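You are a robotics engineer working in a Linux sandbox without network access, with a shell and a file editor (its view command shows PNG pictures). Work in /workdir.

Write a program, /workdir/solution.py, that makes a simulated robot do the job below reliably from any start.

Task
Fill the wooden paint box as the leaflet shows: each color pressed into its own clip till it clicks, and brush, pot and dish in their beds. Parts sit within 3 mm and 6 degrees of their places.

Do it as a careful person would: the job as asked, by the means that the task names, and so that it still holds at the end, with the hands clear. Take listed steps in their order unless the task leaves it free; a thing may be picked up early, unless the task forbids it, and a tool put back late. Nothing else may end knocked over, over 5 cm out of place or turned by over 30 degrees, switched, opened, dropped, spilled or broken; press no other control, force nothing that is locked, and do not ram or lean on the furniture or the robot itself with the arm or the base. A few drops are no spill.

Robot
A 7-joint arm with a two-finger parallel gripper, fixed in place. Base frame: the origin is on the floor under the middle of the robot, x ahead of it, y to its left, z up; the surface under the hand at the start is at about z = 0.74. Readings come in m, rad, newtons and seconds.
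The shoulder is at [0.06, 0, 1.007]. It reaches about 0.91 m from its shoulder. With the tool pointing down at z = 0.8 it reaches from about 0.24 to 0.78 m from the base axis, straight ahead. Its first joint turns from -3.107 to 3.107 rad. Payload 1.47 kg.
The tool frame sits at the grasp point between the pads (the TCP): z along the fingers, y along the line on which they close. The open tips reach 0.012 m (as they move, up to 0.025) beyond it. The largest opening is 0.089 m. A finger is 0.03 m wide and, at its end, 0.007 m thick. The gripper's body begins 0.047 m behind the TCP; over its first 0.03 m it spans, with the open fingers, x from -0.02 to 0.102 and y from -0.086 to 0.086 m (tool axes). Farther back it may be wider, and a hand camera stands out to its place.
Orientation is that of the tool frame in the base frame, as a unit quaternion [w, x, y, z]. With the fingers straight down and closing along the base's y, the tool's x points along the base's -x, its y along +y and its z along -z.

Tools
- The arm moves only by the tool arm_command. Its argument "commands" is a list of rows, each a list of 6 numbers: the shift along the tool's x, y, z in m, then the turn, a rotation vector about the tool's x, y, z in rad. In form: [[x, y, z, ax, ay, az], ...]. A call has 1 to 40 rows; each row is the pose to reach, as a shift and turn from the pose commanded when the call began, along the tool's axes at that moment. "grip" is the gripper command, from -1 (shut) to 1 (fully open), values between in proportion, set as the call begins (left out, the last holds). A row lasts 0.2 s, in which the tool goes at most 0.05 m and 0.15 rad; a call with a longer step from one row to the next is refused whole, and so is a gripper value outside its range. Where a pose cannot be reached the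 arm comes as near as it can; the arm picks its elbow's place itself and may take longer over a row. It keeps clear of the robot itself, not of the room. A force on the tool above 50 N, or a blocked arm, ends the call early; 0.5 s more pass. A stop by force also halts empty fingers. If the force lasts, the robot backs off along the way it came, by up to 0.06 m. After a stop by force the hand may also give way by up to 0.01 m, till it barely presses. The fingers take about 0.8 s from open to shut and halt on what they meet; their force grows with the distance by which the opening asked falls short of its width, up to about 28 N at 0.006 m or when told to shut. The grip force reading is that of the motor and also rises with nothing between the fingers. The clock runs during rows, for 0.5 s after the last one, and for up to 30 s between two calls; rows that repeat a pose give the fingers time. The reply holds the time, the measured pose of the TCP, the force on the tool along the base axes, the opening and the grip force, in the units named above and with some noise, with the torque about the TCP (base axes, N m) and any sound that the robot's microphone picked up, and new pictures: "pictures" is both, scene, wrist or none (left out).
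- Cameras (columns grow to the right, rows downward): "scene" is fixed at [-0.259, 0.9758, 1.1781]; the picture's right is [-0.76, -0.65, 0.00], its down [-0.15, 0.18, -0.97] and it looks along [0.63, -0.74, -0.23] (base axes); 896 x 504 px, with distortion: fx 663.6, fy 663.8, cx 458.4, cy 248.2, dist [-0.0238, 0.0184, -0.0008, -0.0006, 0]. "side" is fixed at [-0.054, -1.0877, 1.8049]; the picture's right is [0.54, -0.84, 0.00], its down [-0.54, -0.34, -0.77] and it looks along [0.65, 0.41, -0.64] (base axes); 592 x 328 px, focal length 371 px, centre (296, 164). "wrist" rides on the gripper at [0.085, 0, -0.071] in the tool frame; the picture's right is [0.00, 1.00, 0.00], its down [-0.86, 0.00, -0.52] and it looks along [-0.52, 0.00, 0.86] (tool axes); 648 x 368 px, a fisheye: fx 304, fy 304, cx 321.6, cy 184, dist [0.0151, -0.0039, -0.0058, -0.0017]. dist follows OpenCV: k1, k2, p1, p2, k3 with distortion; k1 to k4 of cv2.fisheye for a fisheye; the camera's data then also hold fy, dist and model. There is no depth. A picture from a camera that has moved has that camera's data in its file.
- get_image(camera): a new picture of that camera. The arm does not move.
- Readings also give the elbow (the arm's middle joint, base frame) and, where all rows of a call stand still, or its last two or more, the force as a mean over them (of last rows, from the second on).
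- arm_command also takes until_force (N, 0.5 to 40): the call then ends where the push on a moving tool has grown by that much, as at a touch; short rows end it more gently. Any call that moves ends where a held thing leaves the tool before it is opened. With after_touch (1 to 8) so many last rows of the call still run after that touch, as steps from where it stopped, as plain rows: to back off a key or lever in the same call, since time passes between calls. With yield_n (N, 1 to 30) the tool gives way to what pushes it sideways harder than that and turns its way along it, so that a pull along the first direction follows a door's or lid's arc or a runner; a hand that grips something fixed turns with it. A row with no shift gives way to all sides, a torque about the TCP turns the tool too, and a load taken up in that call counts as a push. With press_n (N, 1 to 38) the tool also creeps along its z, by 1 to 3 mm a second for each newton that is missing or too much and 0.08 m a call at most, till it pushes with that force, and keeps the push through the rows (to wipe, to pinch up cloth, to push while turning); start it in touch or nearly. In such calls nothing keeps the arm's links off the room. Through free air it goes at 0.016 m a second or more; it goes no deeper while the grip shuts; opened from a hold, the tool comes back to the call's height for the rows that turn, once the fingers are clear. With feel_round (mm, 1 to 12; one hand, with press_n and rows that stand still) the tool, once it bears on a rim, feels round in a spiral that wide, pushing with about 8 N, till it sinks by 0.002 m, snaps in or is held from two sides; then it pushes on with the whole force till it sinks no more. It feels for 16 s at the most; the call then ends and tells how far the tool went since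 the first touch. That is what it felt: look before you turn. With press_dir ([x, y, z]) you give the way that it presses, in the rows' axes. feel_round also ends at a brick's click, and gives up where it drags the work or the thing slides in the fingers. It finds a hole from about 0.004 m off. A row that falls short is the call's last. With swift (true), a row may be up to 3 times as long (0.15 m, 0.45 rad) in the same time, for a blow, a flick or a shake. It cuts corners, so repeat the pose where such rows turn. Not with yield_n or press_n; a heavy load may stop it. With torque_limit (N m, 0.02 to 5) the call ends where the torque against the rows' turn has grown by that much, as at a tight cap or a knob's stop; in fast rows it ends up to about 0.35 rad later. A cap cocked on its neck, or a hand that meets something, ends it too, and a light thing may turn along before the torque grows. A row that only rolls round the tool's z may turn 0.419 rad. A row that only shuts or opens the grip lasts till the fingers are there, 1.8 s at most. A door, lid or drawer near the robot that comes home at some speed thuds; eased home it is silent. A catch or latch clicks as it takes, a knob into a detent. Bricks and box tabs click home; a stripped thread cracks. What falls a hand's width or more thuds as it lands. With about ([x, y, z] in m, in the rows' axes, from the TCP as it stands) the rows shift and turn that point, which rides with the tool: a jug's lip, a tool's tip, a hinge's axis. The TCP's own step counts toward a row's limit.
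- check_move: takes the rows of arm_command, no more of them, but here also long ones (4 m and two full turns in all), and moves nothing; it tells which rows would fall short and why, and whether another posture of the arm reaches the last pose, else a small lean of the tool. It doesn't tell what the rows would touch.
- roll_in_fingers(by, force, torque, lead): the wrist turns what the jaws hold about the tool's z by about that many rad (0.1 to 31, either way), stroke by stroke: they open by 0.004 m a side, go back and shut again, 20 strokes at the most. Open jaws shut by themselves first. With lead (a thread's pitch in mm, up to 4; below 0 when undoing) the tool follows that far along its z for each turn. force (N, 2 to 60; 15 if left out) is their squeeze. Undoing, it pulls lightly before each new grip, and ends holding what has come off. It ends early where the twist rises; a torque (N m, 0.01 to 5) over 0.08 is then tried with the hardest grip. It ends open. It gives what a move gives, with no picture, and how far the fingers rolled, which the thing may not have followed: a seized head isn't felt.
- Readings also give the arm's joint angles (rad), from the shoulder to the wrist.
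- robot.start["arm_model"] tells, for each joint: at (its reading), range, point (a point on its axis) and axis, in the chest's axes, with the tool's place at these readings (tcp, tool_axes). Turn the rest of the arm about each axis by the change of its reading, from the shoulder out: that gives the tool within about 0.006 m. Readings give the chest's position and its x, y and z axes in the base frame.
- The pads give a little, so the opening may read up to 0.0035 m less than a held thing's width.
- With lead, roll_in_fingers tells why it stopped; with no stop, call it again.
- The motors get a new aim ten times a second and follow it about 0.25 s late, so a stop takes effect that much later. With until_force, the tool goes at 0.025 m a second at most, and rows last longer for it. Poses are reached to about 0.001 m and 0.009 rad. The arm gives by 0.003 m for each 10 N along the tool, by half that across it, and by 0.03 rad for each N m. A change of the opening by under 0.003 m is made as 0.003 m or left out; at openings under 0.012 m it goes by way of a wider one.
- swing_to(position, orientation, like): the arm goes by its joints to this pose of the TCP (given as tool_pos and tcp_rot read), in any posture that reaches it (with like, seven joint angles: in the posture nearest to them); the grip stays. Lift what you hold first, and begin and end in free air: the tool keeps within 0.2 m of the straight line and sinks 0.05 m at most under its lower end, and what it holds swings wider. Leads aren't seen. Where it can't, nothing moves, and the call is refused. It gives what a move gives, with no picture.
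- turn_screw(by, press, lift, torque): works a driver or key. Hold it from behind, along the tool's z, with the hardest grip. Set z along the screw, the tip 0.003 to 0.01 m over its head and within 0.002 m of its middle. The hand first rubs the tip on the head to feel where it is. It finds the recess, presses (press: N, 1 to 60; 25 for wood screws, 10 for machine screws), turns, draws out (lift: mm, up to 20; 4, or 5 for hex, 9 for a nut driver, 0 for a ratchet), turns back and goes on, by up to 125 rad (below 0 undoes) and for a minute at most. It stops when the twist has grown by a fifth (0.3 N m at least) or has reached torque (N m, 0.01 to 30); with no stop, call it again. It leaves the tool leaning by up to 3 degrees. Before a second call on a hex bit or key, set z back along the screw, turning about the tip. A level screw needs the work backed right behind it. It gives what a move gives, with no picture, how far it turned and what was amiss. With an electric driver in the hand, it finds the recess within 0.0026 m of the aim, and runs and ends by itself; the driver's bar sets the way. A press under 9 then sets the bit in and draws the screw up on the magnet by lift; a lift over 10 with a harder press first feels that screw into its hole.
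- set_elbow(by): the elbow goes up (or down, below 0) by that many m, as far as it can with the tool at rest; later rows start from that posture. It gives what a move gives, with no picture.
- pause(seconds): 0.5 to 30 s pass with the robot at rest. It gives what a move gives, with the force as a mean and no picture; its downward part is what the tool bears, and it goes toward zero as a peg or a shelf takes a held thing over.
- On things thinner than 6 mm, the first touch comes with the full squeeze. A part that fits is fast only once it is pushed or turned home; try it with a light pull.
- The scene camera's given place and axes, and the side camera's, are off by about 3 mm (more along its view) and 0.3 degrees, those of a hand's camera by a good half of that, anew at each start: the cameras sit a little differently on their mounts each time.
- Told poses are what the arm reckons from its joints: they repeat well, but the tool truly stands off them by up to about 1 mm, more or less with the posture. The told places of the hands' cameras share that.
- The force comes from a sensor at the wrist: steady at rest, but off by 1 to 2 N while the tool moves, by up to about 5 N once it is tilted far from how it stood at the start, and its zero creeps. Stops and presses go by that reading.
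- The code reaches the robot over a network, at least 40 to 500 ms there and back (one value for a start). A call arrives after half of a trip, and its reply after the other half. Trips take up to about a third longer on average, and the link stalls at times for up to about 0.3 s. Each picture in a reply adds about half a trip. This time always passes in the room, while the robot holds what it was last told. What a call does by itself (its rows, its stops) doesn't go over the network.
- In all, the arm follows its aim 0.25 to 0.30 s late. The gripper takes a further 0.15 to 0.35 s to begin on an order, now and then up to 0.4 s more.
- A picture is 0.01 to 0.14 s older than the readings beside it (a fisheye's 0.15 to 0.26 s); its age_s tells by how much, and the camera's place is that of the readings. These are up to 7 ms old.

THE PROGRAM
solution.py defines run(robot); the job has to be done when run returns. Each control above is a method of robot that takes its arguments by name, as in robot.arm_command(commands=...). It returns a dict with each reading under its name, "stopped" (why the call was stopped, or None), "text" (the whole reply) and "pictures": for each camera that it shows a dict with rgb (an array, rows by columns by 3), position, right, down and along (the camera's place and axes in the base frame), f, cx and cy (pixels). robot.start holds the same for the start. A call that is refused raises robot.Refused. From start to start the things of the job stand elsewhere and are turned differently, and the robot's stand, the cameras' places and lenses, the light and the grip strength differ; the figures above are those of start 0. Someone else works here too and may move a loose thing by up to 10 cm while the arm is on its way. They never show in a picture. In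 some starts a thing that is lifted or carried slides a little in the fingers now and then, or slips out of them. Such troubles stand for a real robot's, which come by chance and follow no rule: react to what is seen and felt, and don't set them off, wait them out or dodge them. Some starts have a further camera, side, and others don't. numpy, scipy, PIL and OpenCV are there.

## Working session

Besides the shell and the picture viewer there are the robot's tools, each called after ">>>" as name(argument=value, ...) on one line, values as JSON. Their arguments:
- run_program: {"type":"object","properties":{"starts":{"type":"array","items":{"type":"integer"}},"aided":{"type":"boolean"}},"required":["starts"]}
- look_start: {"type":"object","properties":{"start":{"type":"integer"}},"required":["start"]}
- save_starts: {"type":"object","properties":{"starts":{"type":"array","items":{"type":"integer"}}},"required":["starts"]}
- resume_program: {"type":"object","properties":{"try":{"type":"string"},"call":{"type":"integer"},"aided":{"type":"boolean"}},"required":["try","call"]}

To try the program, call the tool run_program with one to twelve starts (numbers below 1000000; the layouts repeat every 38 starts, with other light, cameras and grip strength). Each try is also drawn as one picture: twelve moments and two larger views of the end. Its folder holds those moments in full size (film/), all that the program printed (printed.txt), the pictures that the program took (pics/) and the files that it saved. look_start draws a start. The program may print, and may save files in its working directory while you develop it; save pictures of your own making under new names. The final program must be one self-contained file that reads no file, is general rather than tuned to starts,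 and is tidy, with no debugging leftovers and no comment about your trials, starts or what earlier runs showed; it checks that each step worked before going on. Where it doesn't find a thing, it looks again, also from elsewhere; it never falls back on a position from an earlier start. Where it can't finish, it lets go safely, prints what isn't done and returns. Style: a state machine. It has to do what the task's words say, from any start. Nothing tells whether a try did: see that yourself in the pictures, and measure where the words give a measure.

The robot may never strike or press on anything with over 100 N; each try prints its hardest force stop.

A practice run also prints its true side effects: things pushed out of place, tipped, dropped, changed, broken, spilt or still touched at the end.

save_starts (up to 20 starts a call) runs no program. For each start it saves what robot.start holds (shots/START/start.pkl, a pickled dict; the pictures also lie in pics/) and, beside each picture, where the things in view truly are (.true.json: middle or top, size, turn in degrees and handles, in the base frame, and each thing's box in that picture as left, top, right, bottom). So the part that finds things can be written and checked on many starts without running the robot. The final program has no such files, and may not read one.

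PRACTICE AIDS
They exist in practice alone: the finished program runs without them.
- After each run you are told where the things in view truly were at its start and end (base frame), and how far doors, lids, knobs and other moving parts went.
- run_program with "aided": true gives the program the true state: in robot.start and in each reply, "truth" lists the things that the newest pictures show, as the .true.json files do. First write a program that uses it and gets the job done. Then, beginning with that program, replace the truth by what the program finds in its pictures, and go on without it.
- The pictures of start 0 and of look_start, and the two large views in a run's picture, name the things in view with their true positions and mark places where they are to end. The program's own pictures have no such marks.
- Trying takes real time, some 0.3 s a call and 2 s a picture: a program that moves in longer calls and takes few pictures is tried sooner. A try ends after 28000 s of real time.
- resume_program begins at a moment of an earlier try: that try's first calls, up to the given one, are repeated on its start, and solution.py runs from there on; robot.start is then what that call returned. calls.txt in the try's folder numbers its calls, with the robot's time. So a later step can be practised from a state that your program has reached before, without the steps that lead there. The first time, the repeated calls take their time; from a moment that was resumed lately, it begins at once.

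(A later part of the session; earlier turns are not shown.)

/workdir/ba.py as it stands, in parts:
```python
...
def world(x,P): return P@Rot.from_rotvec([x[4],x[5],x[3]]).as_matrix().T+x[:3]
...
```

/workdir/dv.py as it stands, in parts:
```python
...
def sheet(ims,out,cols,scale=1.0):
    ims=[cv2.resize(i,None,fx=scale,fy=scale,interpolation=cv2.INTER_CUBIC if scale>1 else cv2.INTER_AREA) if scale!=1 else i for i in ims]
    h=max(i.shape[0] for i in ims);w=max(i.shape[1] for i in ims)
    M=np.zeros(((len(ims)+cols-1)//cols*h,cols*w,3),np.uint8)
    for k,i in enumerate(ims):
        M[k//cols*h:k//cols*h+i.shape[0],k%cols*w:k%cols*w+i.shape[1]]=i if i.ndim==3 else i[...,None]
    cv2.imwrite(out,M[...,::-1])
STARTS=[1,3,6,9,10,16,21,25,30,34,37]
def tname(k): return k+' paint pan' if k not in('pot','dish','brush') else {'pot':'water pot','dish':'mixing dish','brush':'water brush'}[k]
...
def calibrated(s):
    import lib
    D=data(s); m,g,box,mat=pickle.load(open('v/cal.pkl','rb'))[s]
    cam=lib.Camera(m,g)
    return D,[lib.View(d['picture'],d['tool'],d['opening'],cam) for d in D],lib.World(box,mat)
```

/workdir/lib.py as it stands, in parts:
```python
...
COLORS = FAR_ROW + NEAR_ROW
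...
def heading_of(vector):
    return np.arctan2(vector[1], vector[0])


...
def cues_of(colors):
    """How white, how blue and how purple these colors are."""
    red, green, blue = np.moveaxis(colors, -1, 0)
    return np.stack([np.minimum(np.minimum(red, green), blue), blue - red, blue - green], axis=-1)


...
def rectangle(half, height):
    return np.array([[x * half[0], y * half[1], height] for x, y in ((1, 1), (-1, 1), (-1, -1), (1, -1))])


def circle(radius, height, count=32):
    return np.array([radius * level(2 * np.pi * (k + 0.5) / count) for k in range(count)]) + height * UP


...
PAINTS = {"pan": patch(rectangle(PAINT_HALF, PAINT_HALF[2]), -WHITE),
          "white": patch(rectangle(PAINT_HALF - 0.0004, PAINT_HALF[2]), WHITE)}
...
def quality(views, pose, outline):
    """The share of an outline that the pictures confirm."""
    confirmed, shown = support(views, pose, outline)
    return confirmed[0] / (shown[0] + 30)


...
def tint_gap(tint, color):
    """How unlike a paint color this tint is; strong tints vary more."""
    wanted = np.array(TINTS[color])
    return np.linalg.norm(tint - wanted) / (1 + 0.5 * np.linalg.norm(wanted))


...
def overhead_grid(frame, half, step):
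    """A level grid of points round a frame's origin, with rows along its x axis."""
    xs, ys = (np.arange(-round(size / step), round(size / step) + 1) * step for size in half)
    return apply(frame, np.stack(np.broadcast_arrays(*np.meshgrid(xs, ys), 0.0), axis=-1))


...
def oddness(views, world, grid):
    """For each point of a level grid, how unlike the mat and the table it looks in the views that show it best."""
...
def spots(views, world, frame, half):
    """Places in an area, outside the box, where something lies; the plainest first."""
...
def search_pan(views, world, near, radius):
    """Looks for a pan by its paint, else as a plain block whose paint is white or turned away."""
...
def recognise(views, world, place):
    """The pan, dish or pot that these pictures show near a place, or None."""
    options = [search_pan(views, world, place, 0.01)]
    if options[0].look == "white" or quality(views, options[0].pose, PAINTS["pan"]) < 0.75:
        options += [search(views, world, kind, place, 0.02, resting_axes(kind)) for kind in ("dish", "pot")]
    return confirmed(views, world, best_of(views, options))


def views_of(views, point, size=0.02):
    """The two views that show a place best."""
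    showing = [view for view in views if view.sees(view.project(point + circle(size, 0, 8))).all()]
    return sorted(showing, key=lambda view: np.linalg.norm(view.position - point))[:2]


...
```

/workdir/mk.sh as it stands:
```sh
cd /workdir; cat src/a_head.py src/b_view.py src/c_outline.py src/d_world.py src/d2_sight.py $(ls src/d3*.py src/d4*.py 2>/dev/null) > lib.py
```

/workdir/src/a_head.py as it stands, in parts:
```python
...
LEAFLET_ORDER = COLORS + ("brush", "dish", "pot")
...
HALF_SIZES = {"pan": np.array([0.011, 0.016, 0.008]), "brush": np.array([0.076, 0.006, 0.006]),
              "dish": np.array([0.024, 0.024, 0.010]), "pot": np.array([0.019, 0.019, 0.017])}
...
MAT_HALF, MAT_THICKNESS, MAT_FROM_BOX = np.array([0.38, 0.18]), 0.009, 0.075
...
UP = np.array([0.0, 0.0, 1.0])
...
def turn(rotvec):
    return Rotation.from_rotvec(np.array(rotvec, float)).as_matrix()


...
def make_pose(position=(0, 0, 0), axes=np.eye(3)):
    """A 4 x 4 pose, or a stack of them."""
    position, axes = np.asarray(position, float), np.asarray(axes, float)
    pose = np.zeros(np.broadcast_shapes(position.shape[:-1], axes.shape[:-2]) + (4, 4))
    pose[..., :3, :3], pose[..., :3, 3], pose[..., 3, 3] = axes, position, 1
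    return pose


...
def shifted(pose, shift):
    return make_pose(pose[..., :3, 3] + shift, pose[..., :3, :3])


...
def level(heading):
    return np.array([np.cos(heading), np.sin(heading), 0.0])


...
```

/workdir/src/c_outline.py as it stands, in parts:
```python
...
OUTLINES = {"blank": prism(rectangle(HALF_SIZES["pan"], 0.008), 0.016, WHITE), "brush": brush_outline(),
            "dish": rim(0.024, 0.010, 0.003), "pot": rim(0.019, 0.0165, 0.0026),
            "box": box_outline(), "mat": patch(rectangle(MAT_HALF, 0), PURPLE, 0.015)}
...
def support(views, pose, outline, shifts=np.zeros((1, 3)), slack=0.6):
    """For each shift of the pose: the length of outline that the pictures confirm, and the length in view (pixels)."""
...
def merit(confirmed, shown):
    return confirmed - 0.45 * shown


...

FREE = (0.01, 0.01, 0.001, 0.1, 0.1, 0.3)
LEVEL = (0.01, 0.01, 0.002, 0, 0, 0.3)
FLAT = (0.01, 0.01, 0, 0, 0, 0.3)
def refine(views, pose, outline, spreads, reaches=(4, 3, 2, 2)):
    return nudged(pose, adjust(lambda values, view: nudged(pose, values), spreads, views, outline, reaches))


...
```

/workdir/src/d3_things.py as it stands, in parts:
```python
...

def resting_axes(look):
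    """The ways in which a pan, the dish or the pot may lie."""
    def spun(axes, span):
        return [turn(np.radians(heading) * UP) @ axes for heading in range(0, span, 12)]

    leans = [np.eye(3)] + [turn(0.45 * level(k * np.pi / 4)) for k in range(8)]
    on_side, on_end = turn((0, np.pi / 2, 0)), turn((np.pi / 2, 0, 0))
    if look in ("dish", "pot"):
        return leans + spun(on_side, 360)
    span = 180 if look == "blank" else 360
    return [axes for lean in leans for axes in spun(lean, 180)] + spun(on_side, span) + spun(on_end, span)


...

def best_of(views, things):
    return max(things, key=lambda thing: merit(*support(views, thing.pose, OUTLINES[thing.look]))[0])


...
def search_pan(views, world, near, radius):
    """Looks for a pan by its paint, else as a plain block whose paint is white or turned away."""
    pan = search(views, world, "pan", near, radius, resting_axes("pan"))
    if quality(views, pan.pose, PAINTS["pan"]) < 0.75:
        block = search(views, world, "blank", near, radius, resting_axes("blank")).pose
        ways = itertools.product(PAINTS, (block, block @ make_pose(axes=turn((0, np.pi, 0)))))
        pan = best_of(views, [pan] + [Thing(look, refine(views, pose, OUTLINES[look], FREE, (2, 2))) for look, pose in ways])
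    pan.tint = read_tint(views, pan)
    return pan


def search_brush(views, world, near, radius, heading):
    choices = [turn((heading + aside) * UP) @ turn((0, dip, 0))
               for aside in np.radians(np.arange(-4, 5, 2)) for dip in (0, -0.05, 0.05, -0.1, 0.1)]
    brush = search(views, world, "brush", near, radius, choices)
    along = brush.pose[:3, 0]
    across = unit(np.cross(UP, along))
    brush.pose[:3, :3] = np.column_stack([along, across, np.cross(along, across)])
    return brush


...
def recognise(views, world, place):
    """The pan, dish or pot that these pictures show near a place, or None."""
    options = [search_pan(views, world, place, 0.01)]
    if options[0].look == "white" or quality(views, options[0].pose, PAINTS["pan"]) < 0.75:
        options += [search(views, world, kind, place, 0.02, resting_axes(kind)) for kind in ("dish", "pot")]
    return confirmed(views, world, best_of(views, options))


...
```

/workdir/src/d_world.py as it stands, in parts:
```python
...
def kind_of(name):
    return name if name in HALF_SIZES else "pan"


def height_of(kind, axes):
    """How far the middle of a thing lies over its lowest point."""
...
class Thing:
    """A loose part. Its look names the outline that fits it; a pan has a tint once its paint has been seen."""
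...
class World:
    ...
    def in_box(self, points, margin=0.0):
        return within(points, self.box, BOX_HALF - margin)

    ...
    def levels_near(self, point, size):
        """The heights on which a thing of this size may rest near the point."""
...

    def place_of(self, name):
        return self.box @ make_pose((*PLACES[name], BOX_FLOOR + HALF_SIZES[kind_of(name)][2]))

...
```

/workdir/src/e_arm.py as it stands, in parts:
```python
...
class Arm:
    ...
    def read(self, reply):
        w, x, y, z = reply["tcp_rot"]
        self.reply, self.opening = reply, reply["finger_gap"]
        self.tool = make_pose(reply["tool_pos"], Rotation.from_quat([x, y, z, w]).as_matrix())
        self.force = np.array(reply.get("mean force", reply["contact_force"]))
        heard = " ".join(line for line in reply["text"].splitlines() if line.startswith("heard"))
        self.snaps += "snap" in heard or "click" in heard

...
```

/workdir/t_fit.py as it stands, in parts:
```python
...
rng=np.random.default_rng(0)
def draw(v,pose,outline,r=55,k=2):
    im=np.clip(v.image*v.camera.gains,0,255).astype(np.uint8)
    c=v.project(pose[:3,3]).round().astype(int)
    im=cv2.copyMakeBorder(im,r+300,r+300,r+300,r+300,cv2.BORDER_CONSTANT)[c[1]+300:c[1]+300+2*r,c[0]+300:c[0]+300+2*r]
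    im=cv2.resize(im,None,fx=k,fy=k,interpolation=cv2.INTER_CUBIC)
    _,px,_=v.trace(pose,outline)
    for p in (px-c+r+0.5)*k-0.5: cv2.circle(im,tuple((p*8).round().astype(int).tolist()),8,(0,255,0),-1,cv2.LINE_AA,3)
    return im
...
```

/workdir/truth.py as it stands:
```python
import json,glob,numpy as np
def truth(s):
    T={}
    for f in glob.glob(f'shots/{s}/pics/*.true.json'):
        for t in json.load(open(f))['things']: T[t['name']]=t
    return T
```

```bash
cd /workdir; python - <<'E'
from truth import *
print([k for k in truth(15) if 'pan' not in k])
E
python - <<'E'
import re
p='/workdir/src/d3_things.py'
s=open(p).read()
a=s.index('def resting_axes'); b=s.index('def best_of')
s=s[:a]+'''def resting_ways(world, look, near):
    """The ways in which a pan, the dish or the pot may lie near a place, as (axes, heights of what it lies on)."""
    def spun(axes, span):
        return [turn(np.radians(heading) * UP) @ axes for heading in range(0, span, 12)]

    size = HALF_SIZES[kind_of(look)].max() + 0.006
    on_side, on_end = turn((0, np.pi / 2, 0)), turn((np.pi / 2, 0, 0))
    if look in ("dish", "pot"):
        upright, fallen = [np.eye(3)], spun(on_side, 360)
    else:
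        span = 180 if look == "blank" else 360
        upright, fallen = spun(np.eye(3), 180), spun(on_side, span) + spun(on_end, span)
    levels = world.levels_near(near, size / 2)
    ways = [(axes, levels) for axes in upright + fallen]
    for lean, levels in world.leans_near(near, size):
        ways += [(turn(lean) @ axes, levels) for axes in upright]
    return ways


def search(views, look, near, radius, ways):
    """The thing near a place, lying in about one of these ways, whose outline fits the pictures best."""
    outline, kind = OUTLINES[look], kind_of(look)
    offsets = overhead_grid(np.eye(4), (radius, radius), 0.0018).reshape(-1, 3)
    offsets = offsets[np.linalg.norm(offsets, axis=1) < radius + 0.001]
    guesses = []
    for axes, levels in ways:
        pose = make_pose(near + height_of(kind, axes) * UP, axes)
        shifts = np.vstack([offsets + (height - near[2]) * UP for height in levels])
        merits = merit(*support(views, pose, outline[::2], shifts, 1.3))
        guesses.append((merits.max(), shifted(pose, shifts[merits.argmax()])))
    guesses.sort(key=lambda guess: -guess[0])
    return best_of(views, [fitted(views, look, pose) for _, pose in guesses[:5]])


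def fitted(views, look, pose, reaches=(4, 3, 2, 2)):
    """Refines a guess. One picture alone says too little about height and lean to change them much."""
    spreads = FREE if len(views) > 1 else FLAT if np.abs(pose[2, :3]).max() > 0.999 else LEANING
    return Thing(look, refine(views, pose, OUTLINES[look], spreads, reaches))


'''+s[b:]
s=s.replace('''    pan = search(views, world, "pan", near, radius, resting_axes("pan"))''','''    pan = search(views, "pan", near, radius, resting_ways(world, "pan", near))''')
s=s.replace('''search(views, world, "blank", near, radius, resting_axes("blank")).pose''','''search(views, "blank", near, radius, resting_ways(world, "blank", near)).pose''')
s=s.replace('''[Thing(look, refine(views, pose, OUTLINES[look], FREE, (2, 2))) for look, pose in ways]''','''[fitted(views, look, pose, (2, 2)) for look, pose in ways]''')
s=s.replace('''    choices = [turn((heading + aside) * UP) @ turn((0, dip, 0))
               for aside in np.radians(np.arange(-4, 5, 2)) for dip in (0, -0.05, 0.05, -0.1, 0.1)]
    brush = search(views, world, "brush", near, radius, choices)''','''    levels = world.levels_near(near, HALF_SIZES["brush"][0])
    ways = [(turn((heading + aside) * UP) @ turn((0, dip, 0)), levels)
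            for aside in np.radians(np.arange(-4, 5, 2)) for dip in (0, -0.05, 0.05, -0.1, 0.1)]
    brush = search(views, "brush", near, radius, ways)''')
s=s.replace('''search(views, world, kind, place, 0.02, resting_axes(kind))''','''search(views, kind, place, 0.02, resting_ways(world, kind, place))''')
open(p,'w').write(s)
p='/workdir/src/c_outline.py'
s=open(p).read()
s=s.replace('FREE = (0.01, 0.01, 0.001, 0.1, 0.1, 0.3)','FREE = (0.01, 0.01, 0.005, 0.2, 0.2, 0.3)\nLEANING = (0.01, 0.01, 0, 0.05, 0.05, 0.3)')
open(p,'w').write(s)
p='/workdir/src/d_world.py'
s=open(p).read()
s=s.replace('''    def place_of(self, name):''','''    def leans_near(self, point, size):
        """How a thing may lean near the point, off the mat's edge or on the box, as (turn, heights of its foot)."""
        if self.in_box(point, -size):
            return [(0.45 * level(k * np.pi / 4), self.levels_near(point, size)) for k in range(8)]
        offset = (point - self.mat[:3, 3]) @ self.mat[:3, :3]
        return [(angle * np.cross(UP, np.sign(offset[axis]) * self.mat[:3, axis]), [self.mat_height - MAT_THICKNESS])
                for axis in (0, 1) if -0.006 < abs(offset[axis]) - MAT_HALF[axis] < size for angle in (0.35, 0.52)]

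    def place_of(self, name):''')
open(p,'w').write(s)
E
sh mk.sh; export OMP_NUM_THREADS=1 OPENBLAS_NUM_THREADS=1; (python t_sur.py 1 3 6 9 10 16 > /tmp/o1 2>&1 & python t_sur.py 21 25 30 34 37 > /tmp/o2 2>&1; wait); cat /tmp/o1 /tmp/o2
```

```text
['water pot', 'mixing dish', 'water brush', 'squishy toy']
1 spots 26 things 14 doubts 1 time 1.5 2.2
   yellow pan [128.6 270.7   6. ] 180 90 q 0.73 None
   pink white [ 162.3 -408.2    0. ] 0 0 q 0.6 0.46
   brush brush [0.5 0.6 0. ] 0 0 q 0.93 None
   MISSING pot 0
   close brush (array([-1.4, -0.2,  0. ]), np.float64(0.0), np.float64(0.3), [np.float64(0.95), np.float64(0.94)])
3 spots 33 things 16 doubts 0 time 1.4 3.1
   brush brush [ 0.5 -0.1  0. ] 0 0 q 0.92 None
   pot pot [-282.6  192.6   -7. ] 90 0 q 0.0 None
   EXTRA pot [0.149 0.086 0.017] 0 None 0.51
   close brush (array([-0.8,  0.9,  0. ]), np.float64(0.0), np.float64(-0.6), [np.float64(0.92), np.float64(0.92)])
6 spots 30 things 14 doubts 1 time 1.4 3.6
   MISSING orange 90
   pink white [ 144.2 -237.8    3. ] 90 0 q 0.76 None
   brush brush [ 1.5 -1.5  0. ] 0 0 q 0.92 None
   close brush (array([0.8, 0.7, 0. ]), np.float64(0.0), np.float64(-0.1), [np.float64(0.94), np.float64(0.93)])
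9 spots 28 things 15 doubts 0 time 1.5 2.3
   teal pan [344.8 304.    6. ] 180 90 q 0.67 None
   brush brush [0.6 1.  3.8] 2 0 q 0.92 None
   MISSING pot 0
   EXTRA white [ 0.193 -0.202  0.002] 90 None 0.75
   close brush (array([0.3, 0.2, 0. ]), np.float64(0.0), np.float64(-0.1), [np.float64(0.95), np.float64(0.91)])
10 spots 29 things 15 doubts 0 time 1.4 2.4
   brush brush [-0.   1.2 15.6] 11 0 q 0.92 None
   close brush (array([-0.5, -0.8,  0. ]), np.float64(0.0), np.float64(0.7), [np.float64(0.71), np.float64(0.93)])
16 spots 29 things 15 doubts 0 time 1.5 2.7
   yellow pan [-0.7  0.5 -9. ] 0 0 q 0.83 0.12
   brush brush [ 0.2 -0.9  0. ] 0 0 q 0.93 None
   close brush (array([-0.1, -0.8,  0. ]), np.float64(0.0), np.float64(0.2), [np.float64(0.94), np.float64(0.93)])
21 spots 28 things 14 doubts 2 time 1.5 2.8
   MISSING pink 0
   teal pan [-72.5  26.1   0. ] 0 0 q 0.56 None
   brush brush [ 0.6 -1.   3.8] 4 0 q 0.9 None
   close brush (array([ 0.1,  0.2, -0.3]), np.float64(0.6), np.float64(-0.2), [np.float64(0.93), np.float64(0.92)])
25 spots 32 things 16 doubts 2 time 1.3 4.7
   brush brush [-0.7  1.1  0. ] 0 0 q 0.49 None
   EXTRA pan [-0.275 -0.171  0.002] 90 None 0.44
   close brush (array([ 0.6, -0. ,  0. ]), np.float64(0.0), np.float64(-0.3), [np.float64(0.94), np.float64(0.91)])
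30 spots 31 things 15 doubts 1 time 1.4 5.0
   pink white [ -1.7 -19.7  17. ] 0 0 q 0.14 0.1
   grey pan [176.6 404.4   9. ] 0 0 q 0.73 0.52
   brush brush [-1.2  0.8  3.8] 3 0 q 0.93 None
   close brush (array([ 0., -0.,  0.]), np.float64(0.0), np.float64(0.3), [np.float64(0.93), np.float64(0.92)])
34 spots 30 things 15 doubts 1 time 1.6 3.5
   orange pan [298.2  66.1   6. ] 180 90 q 0.71 None
   brush brush [2.1 0.4 2.6] 5 4 q 0.93 None
   MISSING pot 0
   EXTRA white [ 0.138 -0.199  0.002] 90 None 0.76
   close brush (array([-0.8,  0. , -0.4]), np.float64(3.9), np.float64(0.6), [np.float64(0.89), np.float64(0.94)])
37 spots 27 things 15 doubts 0 time 1.5 2.5
   MISSING teal 90
   brush brush [0.8 1.2 3.8] 2 0 q 0.92 None
   EXTRA white [ 0.414 -0.038 -0.001] 0 [ 0.00902462 -0.01251793  0.20424509] 0.71
   close brush (array([0.1, 0.5, 0. ]), np.float64(0.0), np.float64(0.2), [np.float64(0.93), np.float64(0.91)])
```

```bash
cd /workdir; cat > t_dbg.py <<'E'
from t_fit import *
ims=[]
for s,k in [(1,'pot'),(9,'pot'),(34,'pot'),(3,'pot'),(1,'pink'),(6,'pink'),(21,'pink'),(30,'pink'),(30,'grey'),(21,'teal'),(1,'yellow'),(6,'orange'),(9,'teal'),(37,'teal'),(34,'red'),(34,'orange')]:
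    D,V,W=calibrated(s); off=W.box[:3,3]-np.array(D[1]['truth']['wooden paint box']['centre']); off[2]=0
    sv=[v for v,d in zip(V,D) if d['tag']=='survey']; T=D[9]['truth']
    p=np.array(T[tname(k)]['centre'])+off
    S=spots(sv,W,W.mat@make_pose((0,-0.1,0)),(0.55,0.3)); sp=min(S,key=lambda q:np.linalg.norm((q-p)[:2]))
    for v in views_of(sv,sp)[:1]:
        pan=search_pan([v],W,sp,0.01)
        o=[pan]+[search([v],kind,sp,0.02,resting_ways(W,kind,sp)) for kind in('dish','pot')]
        print(s,k,((sp-p)*1e3).round(),[(t.look,int(merit(*support([v],t.pose,OUTLINES[t.look]))[0]),float(quality([v],t.pose,OUTLINES[t.look]).round(2))) for t in o],quality([v],pan.pose,PAINTS['pan']).round(2))
        ims.append(draw(v,pan.pose,OUTLINES[pan.look],36,3))
        if k=='pot': ims.append(draw(v,o[2].pose,OUTLINES['pot'],36,3))
sheet(ims,'v/a.png',5)
E
python t_dbg.py
```

```text
1 pot [ 1. -2. -6.] [('white', 71, 0.62), ('dish', 0, 0.0), ('pot', 0, 0.0)] 0.01
9 pot [ 8. -2. -6.] [('pan', 64, 0.67), ('dish', 0, 0.0), ('pot', 32, 0.51)] 0.0
34 pot [ 3.  6. -6.] [('pan', 73, 0.71), ('dish', 0, 0.0), ('pot', 42, 0.54)] 0.0
3 pot [ 3. 10. -6.] [('white', 62, 0.59), ('dish', 0, 0.0), ('pot', 36, 0.52)] 0.03
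1 pink [ 1. -1.  3.] [('pan', 74, 0.73), ('dish', 0, 0.0), ('pot', 0, 0.0)] 0.0
6 pink [168.  36.  12.] [('pan', 154, 0.86), ('dish', 16, 0.46), ('pot', 44, 0.56)] 0.79
21 pink [ 5.  2. 12.] [('pan', 58, 0.6), ('dish', 0, 0.0), ('pot', 12, 0.45)] 0.3
30 pink [ 2. -0.  3.] [('pan', 112, 0.73), ('dish', 0, 0.0), ('pot', -4, 0.37)] 0.39
30 grey [ 6. -3. 12.] [('pan', 55, 0.59), ('dish', -1, 0.39), ('pot', 22, 0.49)] 0.51
6 orange [2. 0. 9.] [('white', 100, 0.76), ('dish', -9, 0.36), ('pot', -5, 0.36)] 0.34
9 teal [ 0. -1.  9.] [('white', 97, 0.75), ('dish', 0, 0.0), ('pot', 2, 0.4)] 0.34
37 teal [1. 1. 9.] [('white', 90, 0.79), ('dish', -2, 0.38), ('pot', 4, 0.4)] 0.0
34 red [ 2. -3.  9.] [('white', 79, 0.7), ('dish', 0, 0.0), ('pot', 0, 0.0)] 0.33
34 orange [2. 0. 9.] [('white', 99, 0.76), ('dish', 0, 0.0), ('pot', -1, 0.38)] 0.35
```

View /workdir/v/a.png

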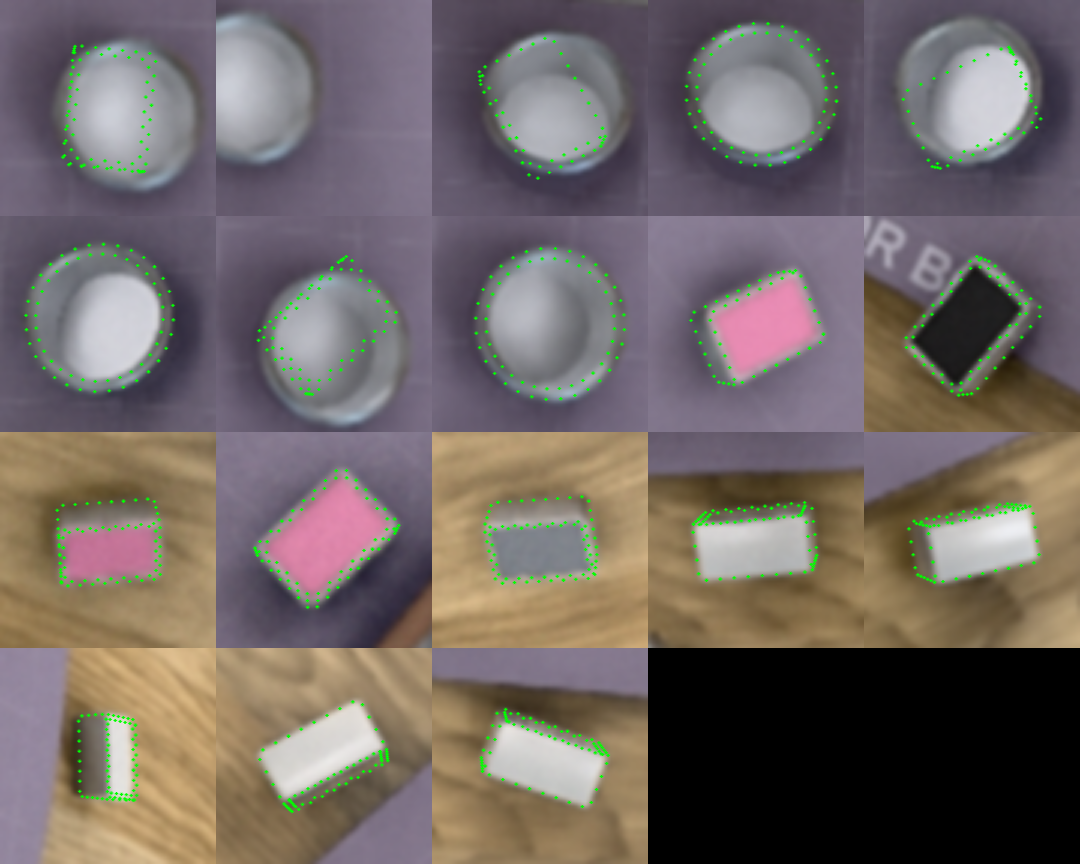

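```bash
cd /workdir; cat > t_close.py <<'E'
from t_fit import *
import lib,os
E=[];Q=[]
for s in map(int,sys.argv[1:]):
    D,V,W=calibrated(s); off=W.box[:3,3]-np.array(D[1]['truth']['wooden paint box']['centre']); off[2]=0
    t0=time.time(); out=[]
    for k in COLORS+('dish','pot'):
        I=[i for i,d in enumerate(D) if d['tag']=='close '+k]; vs=[V[i] for i in I]
        t=D[I[-1]]['truth'][tname(k)]; p=np.array(t['centre'])
        near=p+rng.normal(0,0.003,3)
        th=recognise(vs,W,near)
        if th is None: print('  ',s,k,'NONE'); continue
        e=(th.position-p-off)*1e3; tilt=np.degrees(th.tilt)
        dy=(np.degrees(heading_of(th.pose[:3,1]))-90-t['yaw']+90)%180-90
        q=quality(vs,th.pose,OUTLINES[th.look]); gap=None if th.tint is None else round(float(tint_gap(th.tint,k)),2)
        bad=np.abs(e).max()>1.6 or abs(tilt-t['tilt'])>4 or (k in COLORS and abs(dy)>3 and t['tilt']==0) or q<0.65 or th.kind!=kind_of(k) or (k in COLORS and (gap is None or gap>0.25))
        out.append(q); E.append([*e,dy if k in COLORS and t['tilt']==0 else 0])
        if bad: print('  ',s,k,th.look,e.round(1),'tilt',round(tilt),t['tilt'],'dyaw',round(dy,1),'q',round(q,2),gap)
    print(s,np.round(out,2),round(time.time()-t0,1))
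print('median abs err',np.median(np.abs(E),0).round(2))
E
export OMP_NUM_THREADS=1 OPENBLAS_NUM_THREADS=1; run(){ (python $1 1 3 6 9 10 16 > /tmp/o1 2>&1 & python $1 21 25 30 34 37 > /tmp/o2 2>&1; wait); cat /tmp/o1 /tmp/o2; }; run t_close.py
sed -i 's/    return np.stack(\[np.minimum(np.minimum(red, green), blue), blue - red, blue - green\], axis=-1)/    least, most = np.minimum(np.minimum(red, green), blue), np.maximum(np.maximum(red, green), blue)\n    return np.stack([least - 0.5 * (most - least), blue - red, blue - green], axis=-1)/' src/b_view.py; sh mk.sh; echo NEW; run t_close.py
```

```text
   1 yellow white [0.3 0.5 0. ] tilt 90 90 dyaw -4.6 q 0.84 None
   1 brown NONE
1 [0.79 0.84 0.83 0.84 0.81 0.87 0.85 0.84 0.76 0.83 0.82 0.92 0.84] 3.8
3 [0.85 0.85 0.82 0.88 0.85 0.86 0.81 0.83 0.8  0.78 0.86 0.9  0.92 0.88] 3.1
   6 orange pan [0.9 0.1 0. ] tilt 90 90 dyaw 51.1 q 0.85 None
6 [0.83 0.83 0.85 0.85 0.88 0.85 0.92 0.87 0.89 0.92 0.82 0.89 0.91 0.93] 3.7
   9 teal pan [-0.4 -0.3  0. ] tilt 90 90 dyaw -0.4 q 0.89 None
   9 pot pot [-0.8  0.7  0. ] tilt 0 0 dyaw 32.7 q 0.4 None
9 [0.87 0.83 0.87 0.84 0.87 0.87 0.67 0.89 0.9  0.87 0.82 0.79 0.82 0.4 ] 3.6
   10 pot NONE
10 [0.8  0.89 0.84 0.9  0.89 0.87 0.9  0.82 0.89 0.92 0.82 0.92 0.96] 3.4
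16 [0.85 0.85 0.86 0.88 0.88 0.89 0.83 0.88 0.91 0.92 0.9  0.9  0.95 0.86] 3.5
median abs err [0.3  0.29 0.   0.16]
   21 black pan [-0.4 -0.4  0. ] tilt 0 0 dyaw 0.2 q 0.89 0.26
21 [0.83 0.79 0.82 0.85 0.8  0.82 0.8  0.85 0.85 0.84 0.78 0.89 0.94 0.87] 3.9
25 [0.84 0.86 0.82 0.85 0.79 0.88 0.79 0.85 0.84 0.87 0.87 0.84 0.94 0.83] 3.2
   30 teal pan [ 0.6 -0.9  0.1] tilt 20 20 dyaw 3.7 q 0.85 0.29
30 [0.84 0.79 0.81 0.86 0.85 0.85 0.87 0.85 0.82 0.83 0.81 0.87 0.93 0.9 ] 3.1
   34 orange pan [-0.2 -0.   0. ] tilt 90 90 dyaw 7.1 q 0.81 None
   34 red white [-0.1 -0.1  0. ] tilt 90 90 dyaw 44.7 q 0.79 0.8
34 [0.83 0.85 0.81 0.79 0.82 0.88 0.78 0.82 0.83 0.87 0.9  0.83 0.92 0.89] 4.1
37 [0.81 0.81 0.81 0.77 0.87 0.86 0.89 0.83 0.85 0.83 0.9  0.86 0.94 0.88] 2.9
median abs err [0.25 0.24 0.   0.21]
NEW
   1 yellow white [0.3 0.5 0. ] tilt 90 90 dyaw -4.6 q 0.86 None
   1 brown NONE
1 [0.83 0.86 0.83 0.83 0.83 0.87 0.84 0.85 0.8  0.84 0.84 0.92 0.86] 3.6
3 [0.86 0.85 0.81 0.86 0.91 0.85 0.8  0.82 0.8  0.79 0.88 0.92 0.92 0.9 ] 3.0
   6 orange white [0.9 0.1 0. ] tilt 90 90 dyaw 51.1 q 0.87 None
6 [0.84 0.8  0.87 0.84 0.88 0.84 0.91 0.91 0.92 0.93 0.83 0.9  0.91 0.93] 3.6
   9 teal pan [-0.4 -0.2  0. ] tilt 90 90 dyaw -0.3 q 0.92 None
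   9 pot pot [-0.7  0.7  0. ] tilt 0 0 dyaw 32.3 q 0.41 None
9 [0.88 0.83 0.86 0.84 0.88 0.86 0.68 0.92 0.88 0.88 0.83 0.82 0.83 0.41] 3.3
10 [0.81 0.88 0.81 0.89 0.91 0.87 0.89 0.83 0.89 0.93 0.83 0.92 0.96 0.84] 3.0
16 [0.86 0.84 0.83 0.86 0.91 0.89 0.83 0.9  0.92 0.92 0.91 0.92 0.95 0.87] 3.4
median abs err [0.3  0.28 0.   0.14]
   21 black pan [-0.4 -0.3  0. ] tilt 0 0 dyaw 0.2 q 0.91 0.26
21 [0.85 0.79 0.81 0.84 0.89 0.82 0.8  0.86 0.86 0.85 0.8  0.91 0.94 0.89] 3.3
25 [0.87 0.87 0.83 0.84 0.82 0.88 0.8  0.87 0.86 0.87 0.89 0.88 0.94 0.84] 2.8
   30 teal pan [ 0.6 -0.9  0. ] tilt 20 20 dyaw 3.7 q 0.86 0.29
30 [0.87 0.79 0.76 0.86 0.88 0.84 0.87 0.86 0.82 0.85 0.85 0.89 0.93 0.92] 3.0
   34 orange pan [-0.2 -0.   0. ] tilt 90 90 dyaw 7.1 q 0.84 None
   34 red white [-0.1 -0.1  0. ] tilt 90 90 dyaw 44.6 q 0.8 0.81
34 [0.84 0.85 0.84 0.8  0.82 0.87 0.78 0.85 0.84 0.87 0.91 0.83 0.92 0.9 ] 3.7
37 [0.83 0.83 0.82 0.78 0.92 0.88 0.89 0.86 0.87 0.86 0.92 0.87 0.94 0.9 ] 2.7
median abs err [0.26 0.25 0.   0.18]
```

```bash
cd /workdir; cat > t_dbg.py <<'E'
from t_fit import *
ims=[]
for s in [1,6,9,10,21,30]:
    D,V,W=calibrated(s); off=W.box[:3,3]-np.array(D[1]['truth']['wooden paint box']['centre']); off[2]=0
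    for k in ('pot','dish','white'):
        I=[i for i,d in enumerate(D) if d['tag']=='close '+k]; vs=[V[i] for i in I]
        t=D[I[-1]]['truth'][tname(k)]; p=np.array(t['centre'])+off
        for v in vs:
            ims.append(draw(v,make_pose(p),OUTLINES['pot'][:0],60 if k!='white' else 40,1.5 if k!='white' else 2.25) if 0 else cv2.resize(draw(v,make_pose(p),OUTLINES['pot'][:1],60 if k!='white' else 40,3),(180,180),interpolation=cv2.INTER_AREA))
        if k=='white':
            th=recognise(vs,W,p); print(s,th.look,quality(vs,th.pose,PAINTS['white']).round(2),quality(vs,th.pose,PAINTS['pan']).round(2),th.tint.round(2))
sheet(ims,'v/a.png',6)
E
python t_dbg.py
```

```text
1 white 0.73 0.0 [ 0.01 -0.01  0.15]
6 white 0.71 0.0 [ 0.   -0.    0.15]
9 white 0.75 0.0 [-0.    0.    0.16]
10 white 0.61 0.02 [-0.02  0.02  0.13]
21 white 0.72 0.0 [ 0.   -0.01  0.14]
30 white 0.76 0.0 [ 0.01 -0.01  0.2 ]
```

View /workdir/v/a.png

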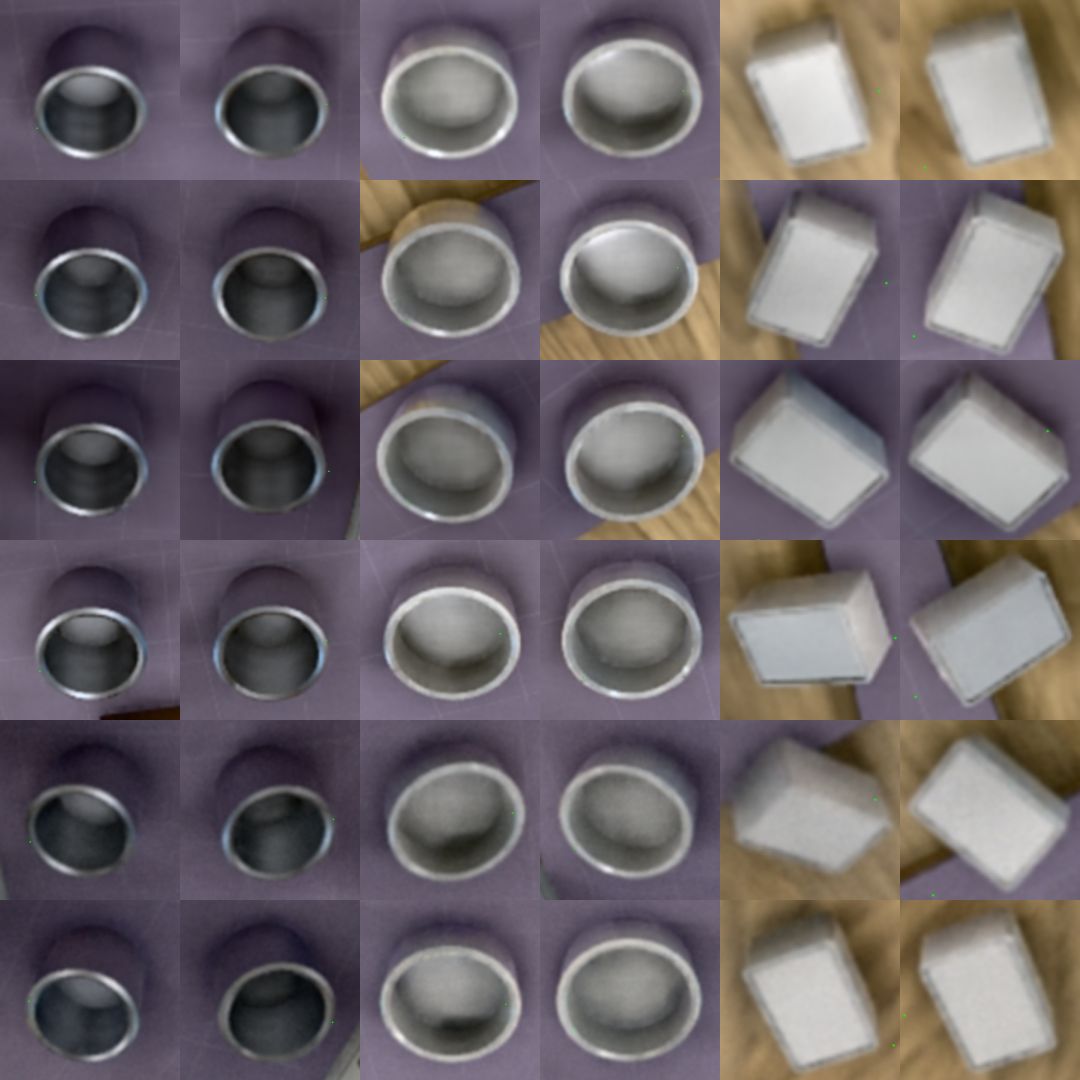

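```bash
cd /workdir; cat > t_dbg.py <<'E'
from t_fit import *
ims=[]
for s in STARTS:
    D,V,W=calibrated(s); off=W.box[:3,3]-np.array(D[1]['truth']['wooden paint box']['centre']); off[2]=0
    sv=[v for v,d in zip(V,D) if d['tag']=='survey']; T=D[9]['truth']
    S=spots(sv,W,W.mat@make_pose((0,-0.1,0)),(0.55,0.3))
    for k in LEAFLET_ORDER:
        p=np.array(T[tname(k)]['centre'])+off
        d=min(np.linalg.norm((q-p)[:2]) for q in S)
        if d>0.008 and k not in('brush',): print(s,k,round(d*1e3),((p-W.mat[:3,3])@W.mat[:3,:3]).round(3), np.array(D[2]['truth'].get(tname(k),T[tname(k)])['centre'])-T[tname(k)]['centre'])
    if s in (6,25):
        frame=W.mat@make_pose((0,-0.1,0.011)); g=overhead_grid(frame,(0.55,0.3),0.002)
        o=oddness(sv,W,g); ims.append(np.clip(o*30,0,255).astype(np.uint8))
        ims.append(np.clip(sv[5].image,0,255).astype(np.uint8))
sheet(ims,'v/a.png',2)
E
python t_dbg.py
```

```text
3 pot 11 [0.15  0.085 0.017] [0. 0. 0.]
6 pink 172 [-0.164 -0.344 -0.001] [0. 0. 0.]
6 pot 11 [-0.045  0.076  0.017] [0. 0. 0.]
10 pot 13 [ 0.18  -0.01   0.017] [0. 0. 0.]
21 pot 13 [0.138 0.129 0.017] [0. 0. 0.]
25 black 8 [-0.124 -0.294 -0.001] [0. 0. 0.]
37 pot 15 [-0.078  0.063  0.017] [0. 0. 0.]
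```

View /workdir/v/a.png

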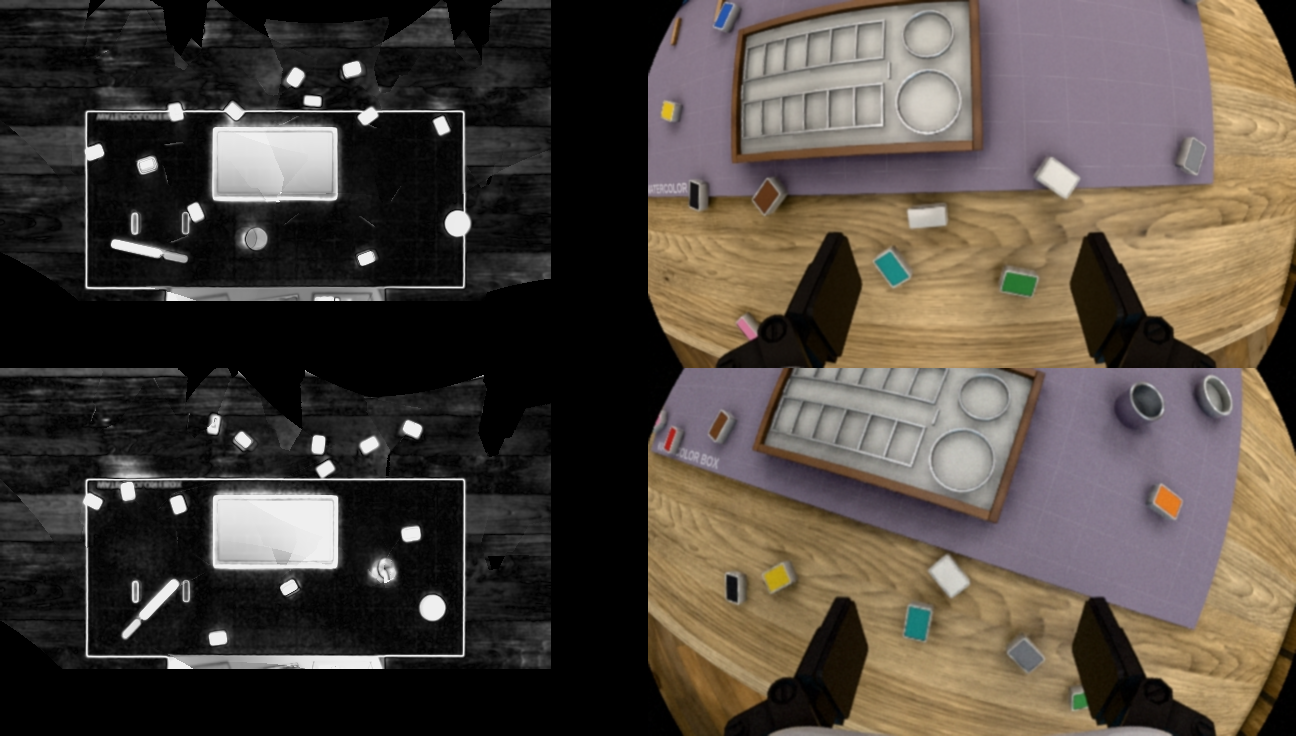

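```bash
cd /workdir; cat > /tmp/st.py <<'E'
import sys; sys.path.insert(0,'/workdir')
from truth import *
import cv2
P=[];im=np.zeros((800,1300,3),np.uint8)
for s in range(38):
    T=truth(s)
    if 'wooden paint box' not in T: continue
    b=np.array(T['wooden paint box']['centre'])
    n=0
    for k,t in T.items():
        c=np.array(t['centre']); u=-(c[1]-b[1]); v=c[0]-b[0]-0.075
        own='pan' in k or k in('water pot','mixing dish','water brush')
        n+=own
        if own: P.append((u,v,np.hypot(c[0],c[1]),c[0],c[1]))
        col=(255,255,255) if 'pan' in k else (255,128,0) if 'brush' in k else (0,255,0) if own else (0,0,255)
        if not own and k!='wooden paint box': print(s,k,round(u,2),round(v,2))
        cv2.circle(im,(int(650+u*1000),int(300-v*1000)),4,col,-1)
    if n<15: print(s,'only',n)
cv2.rectangle(im,(270,120),(1030,480),(128,0,128)); cv2.imwrite('/workdir/v/a.png',im)
P=np.array(P); print(P.min(0),P.max(0))
E
python /tmp/st.py
```

```text
[-0.401      -0.344       0.29156817  0.266      -0.64      ] [0.405      0.141      0.89503352 0.799      0.62      ]
```

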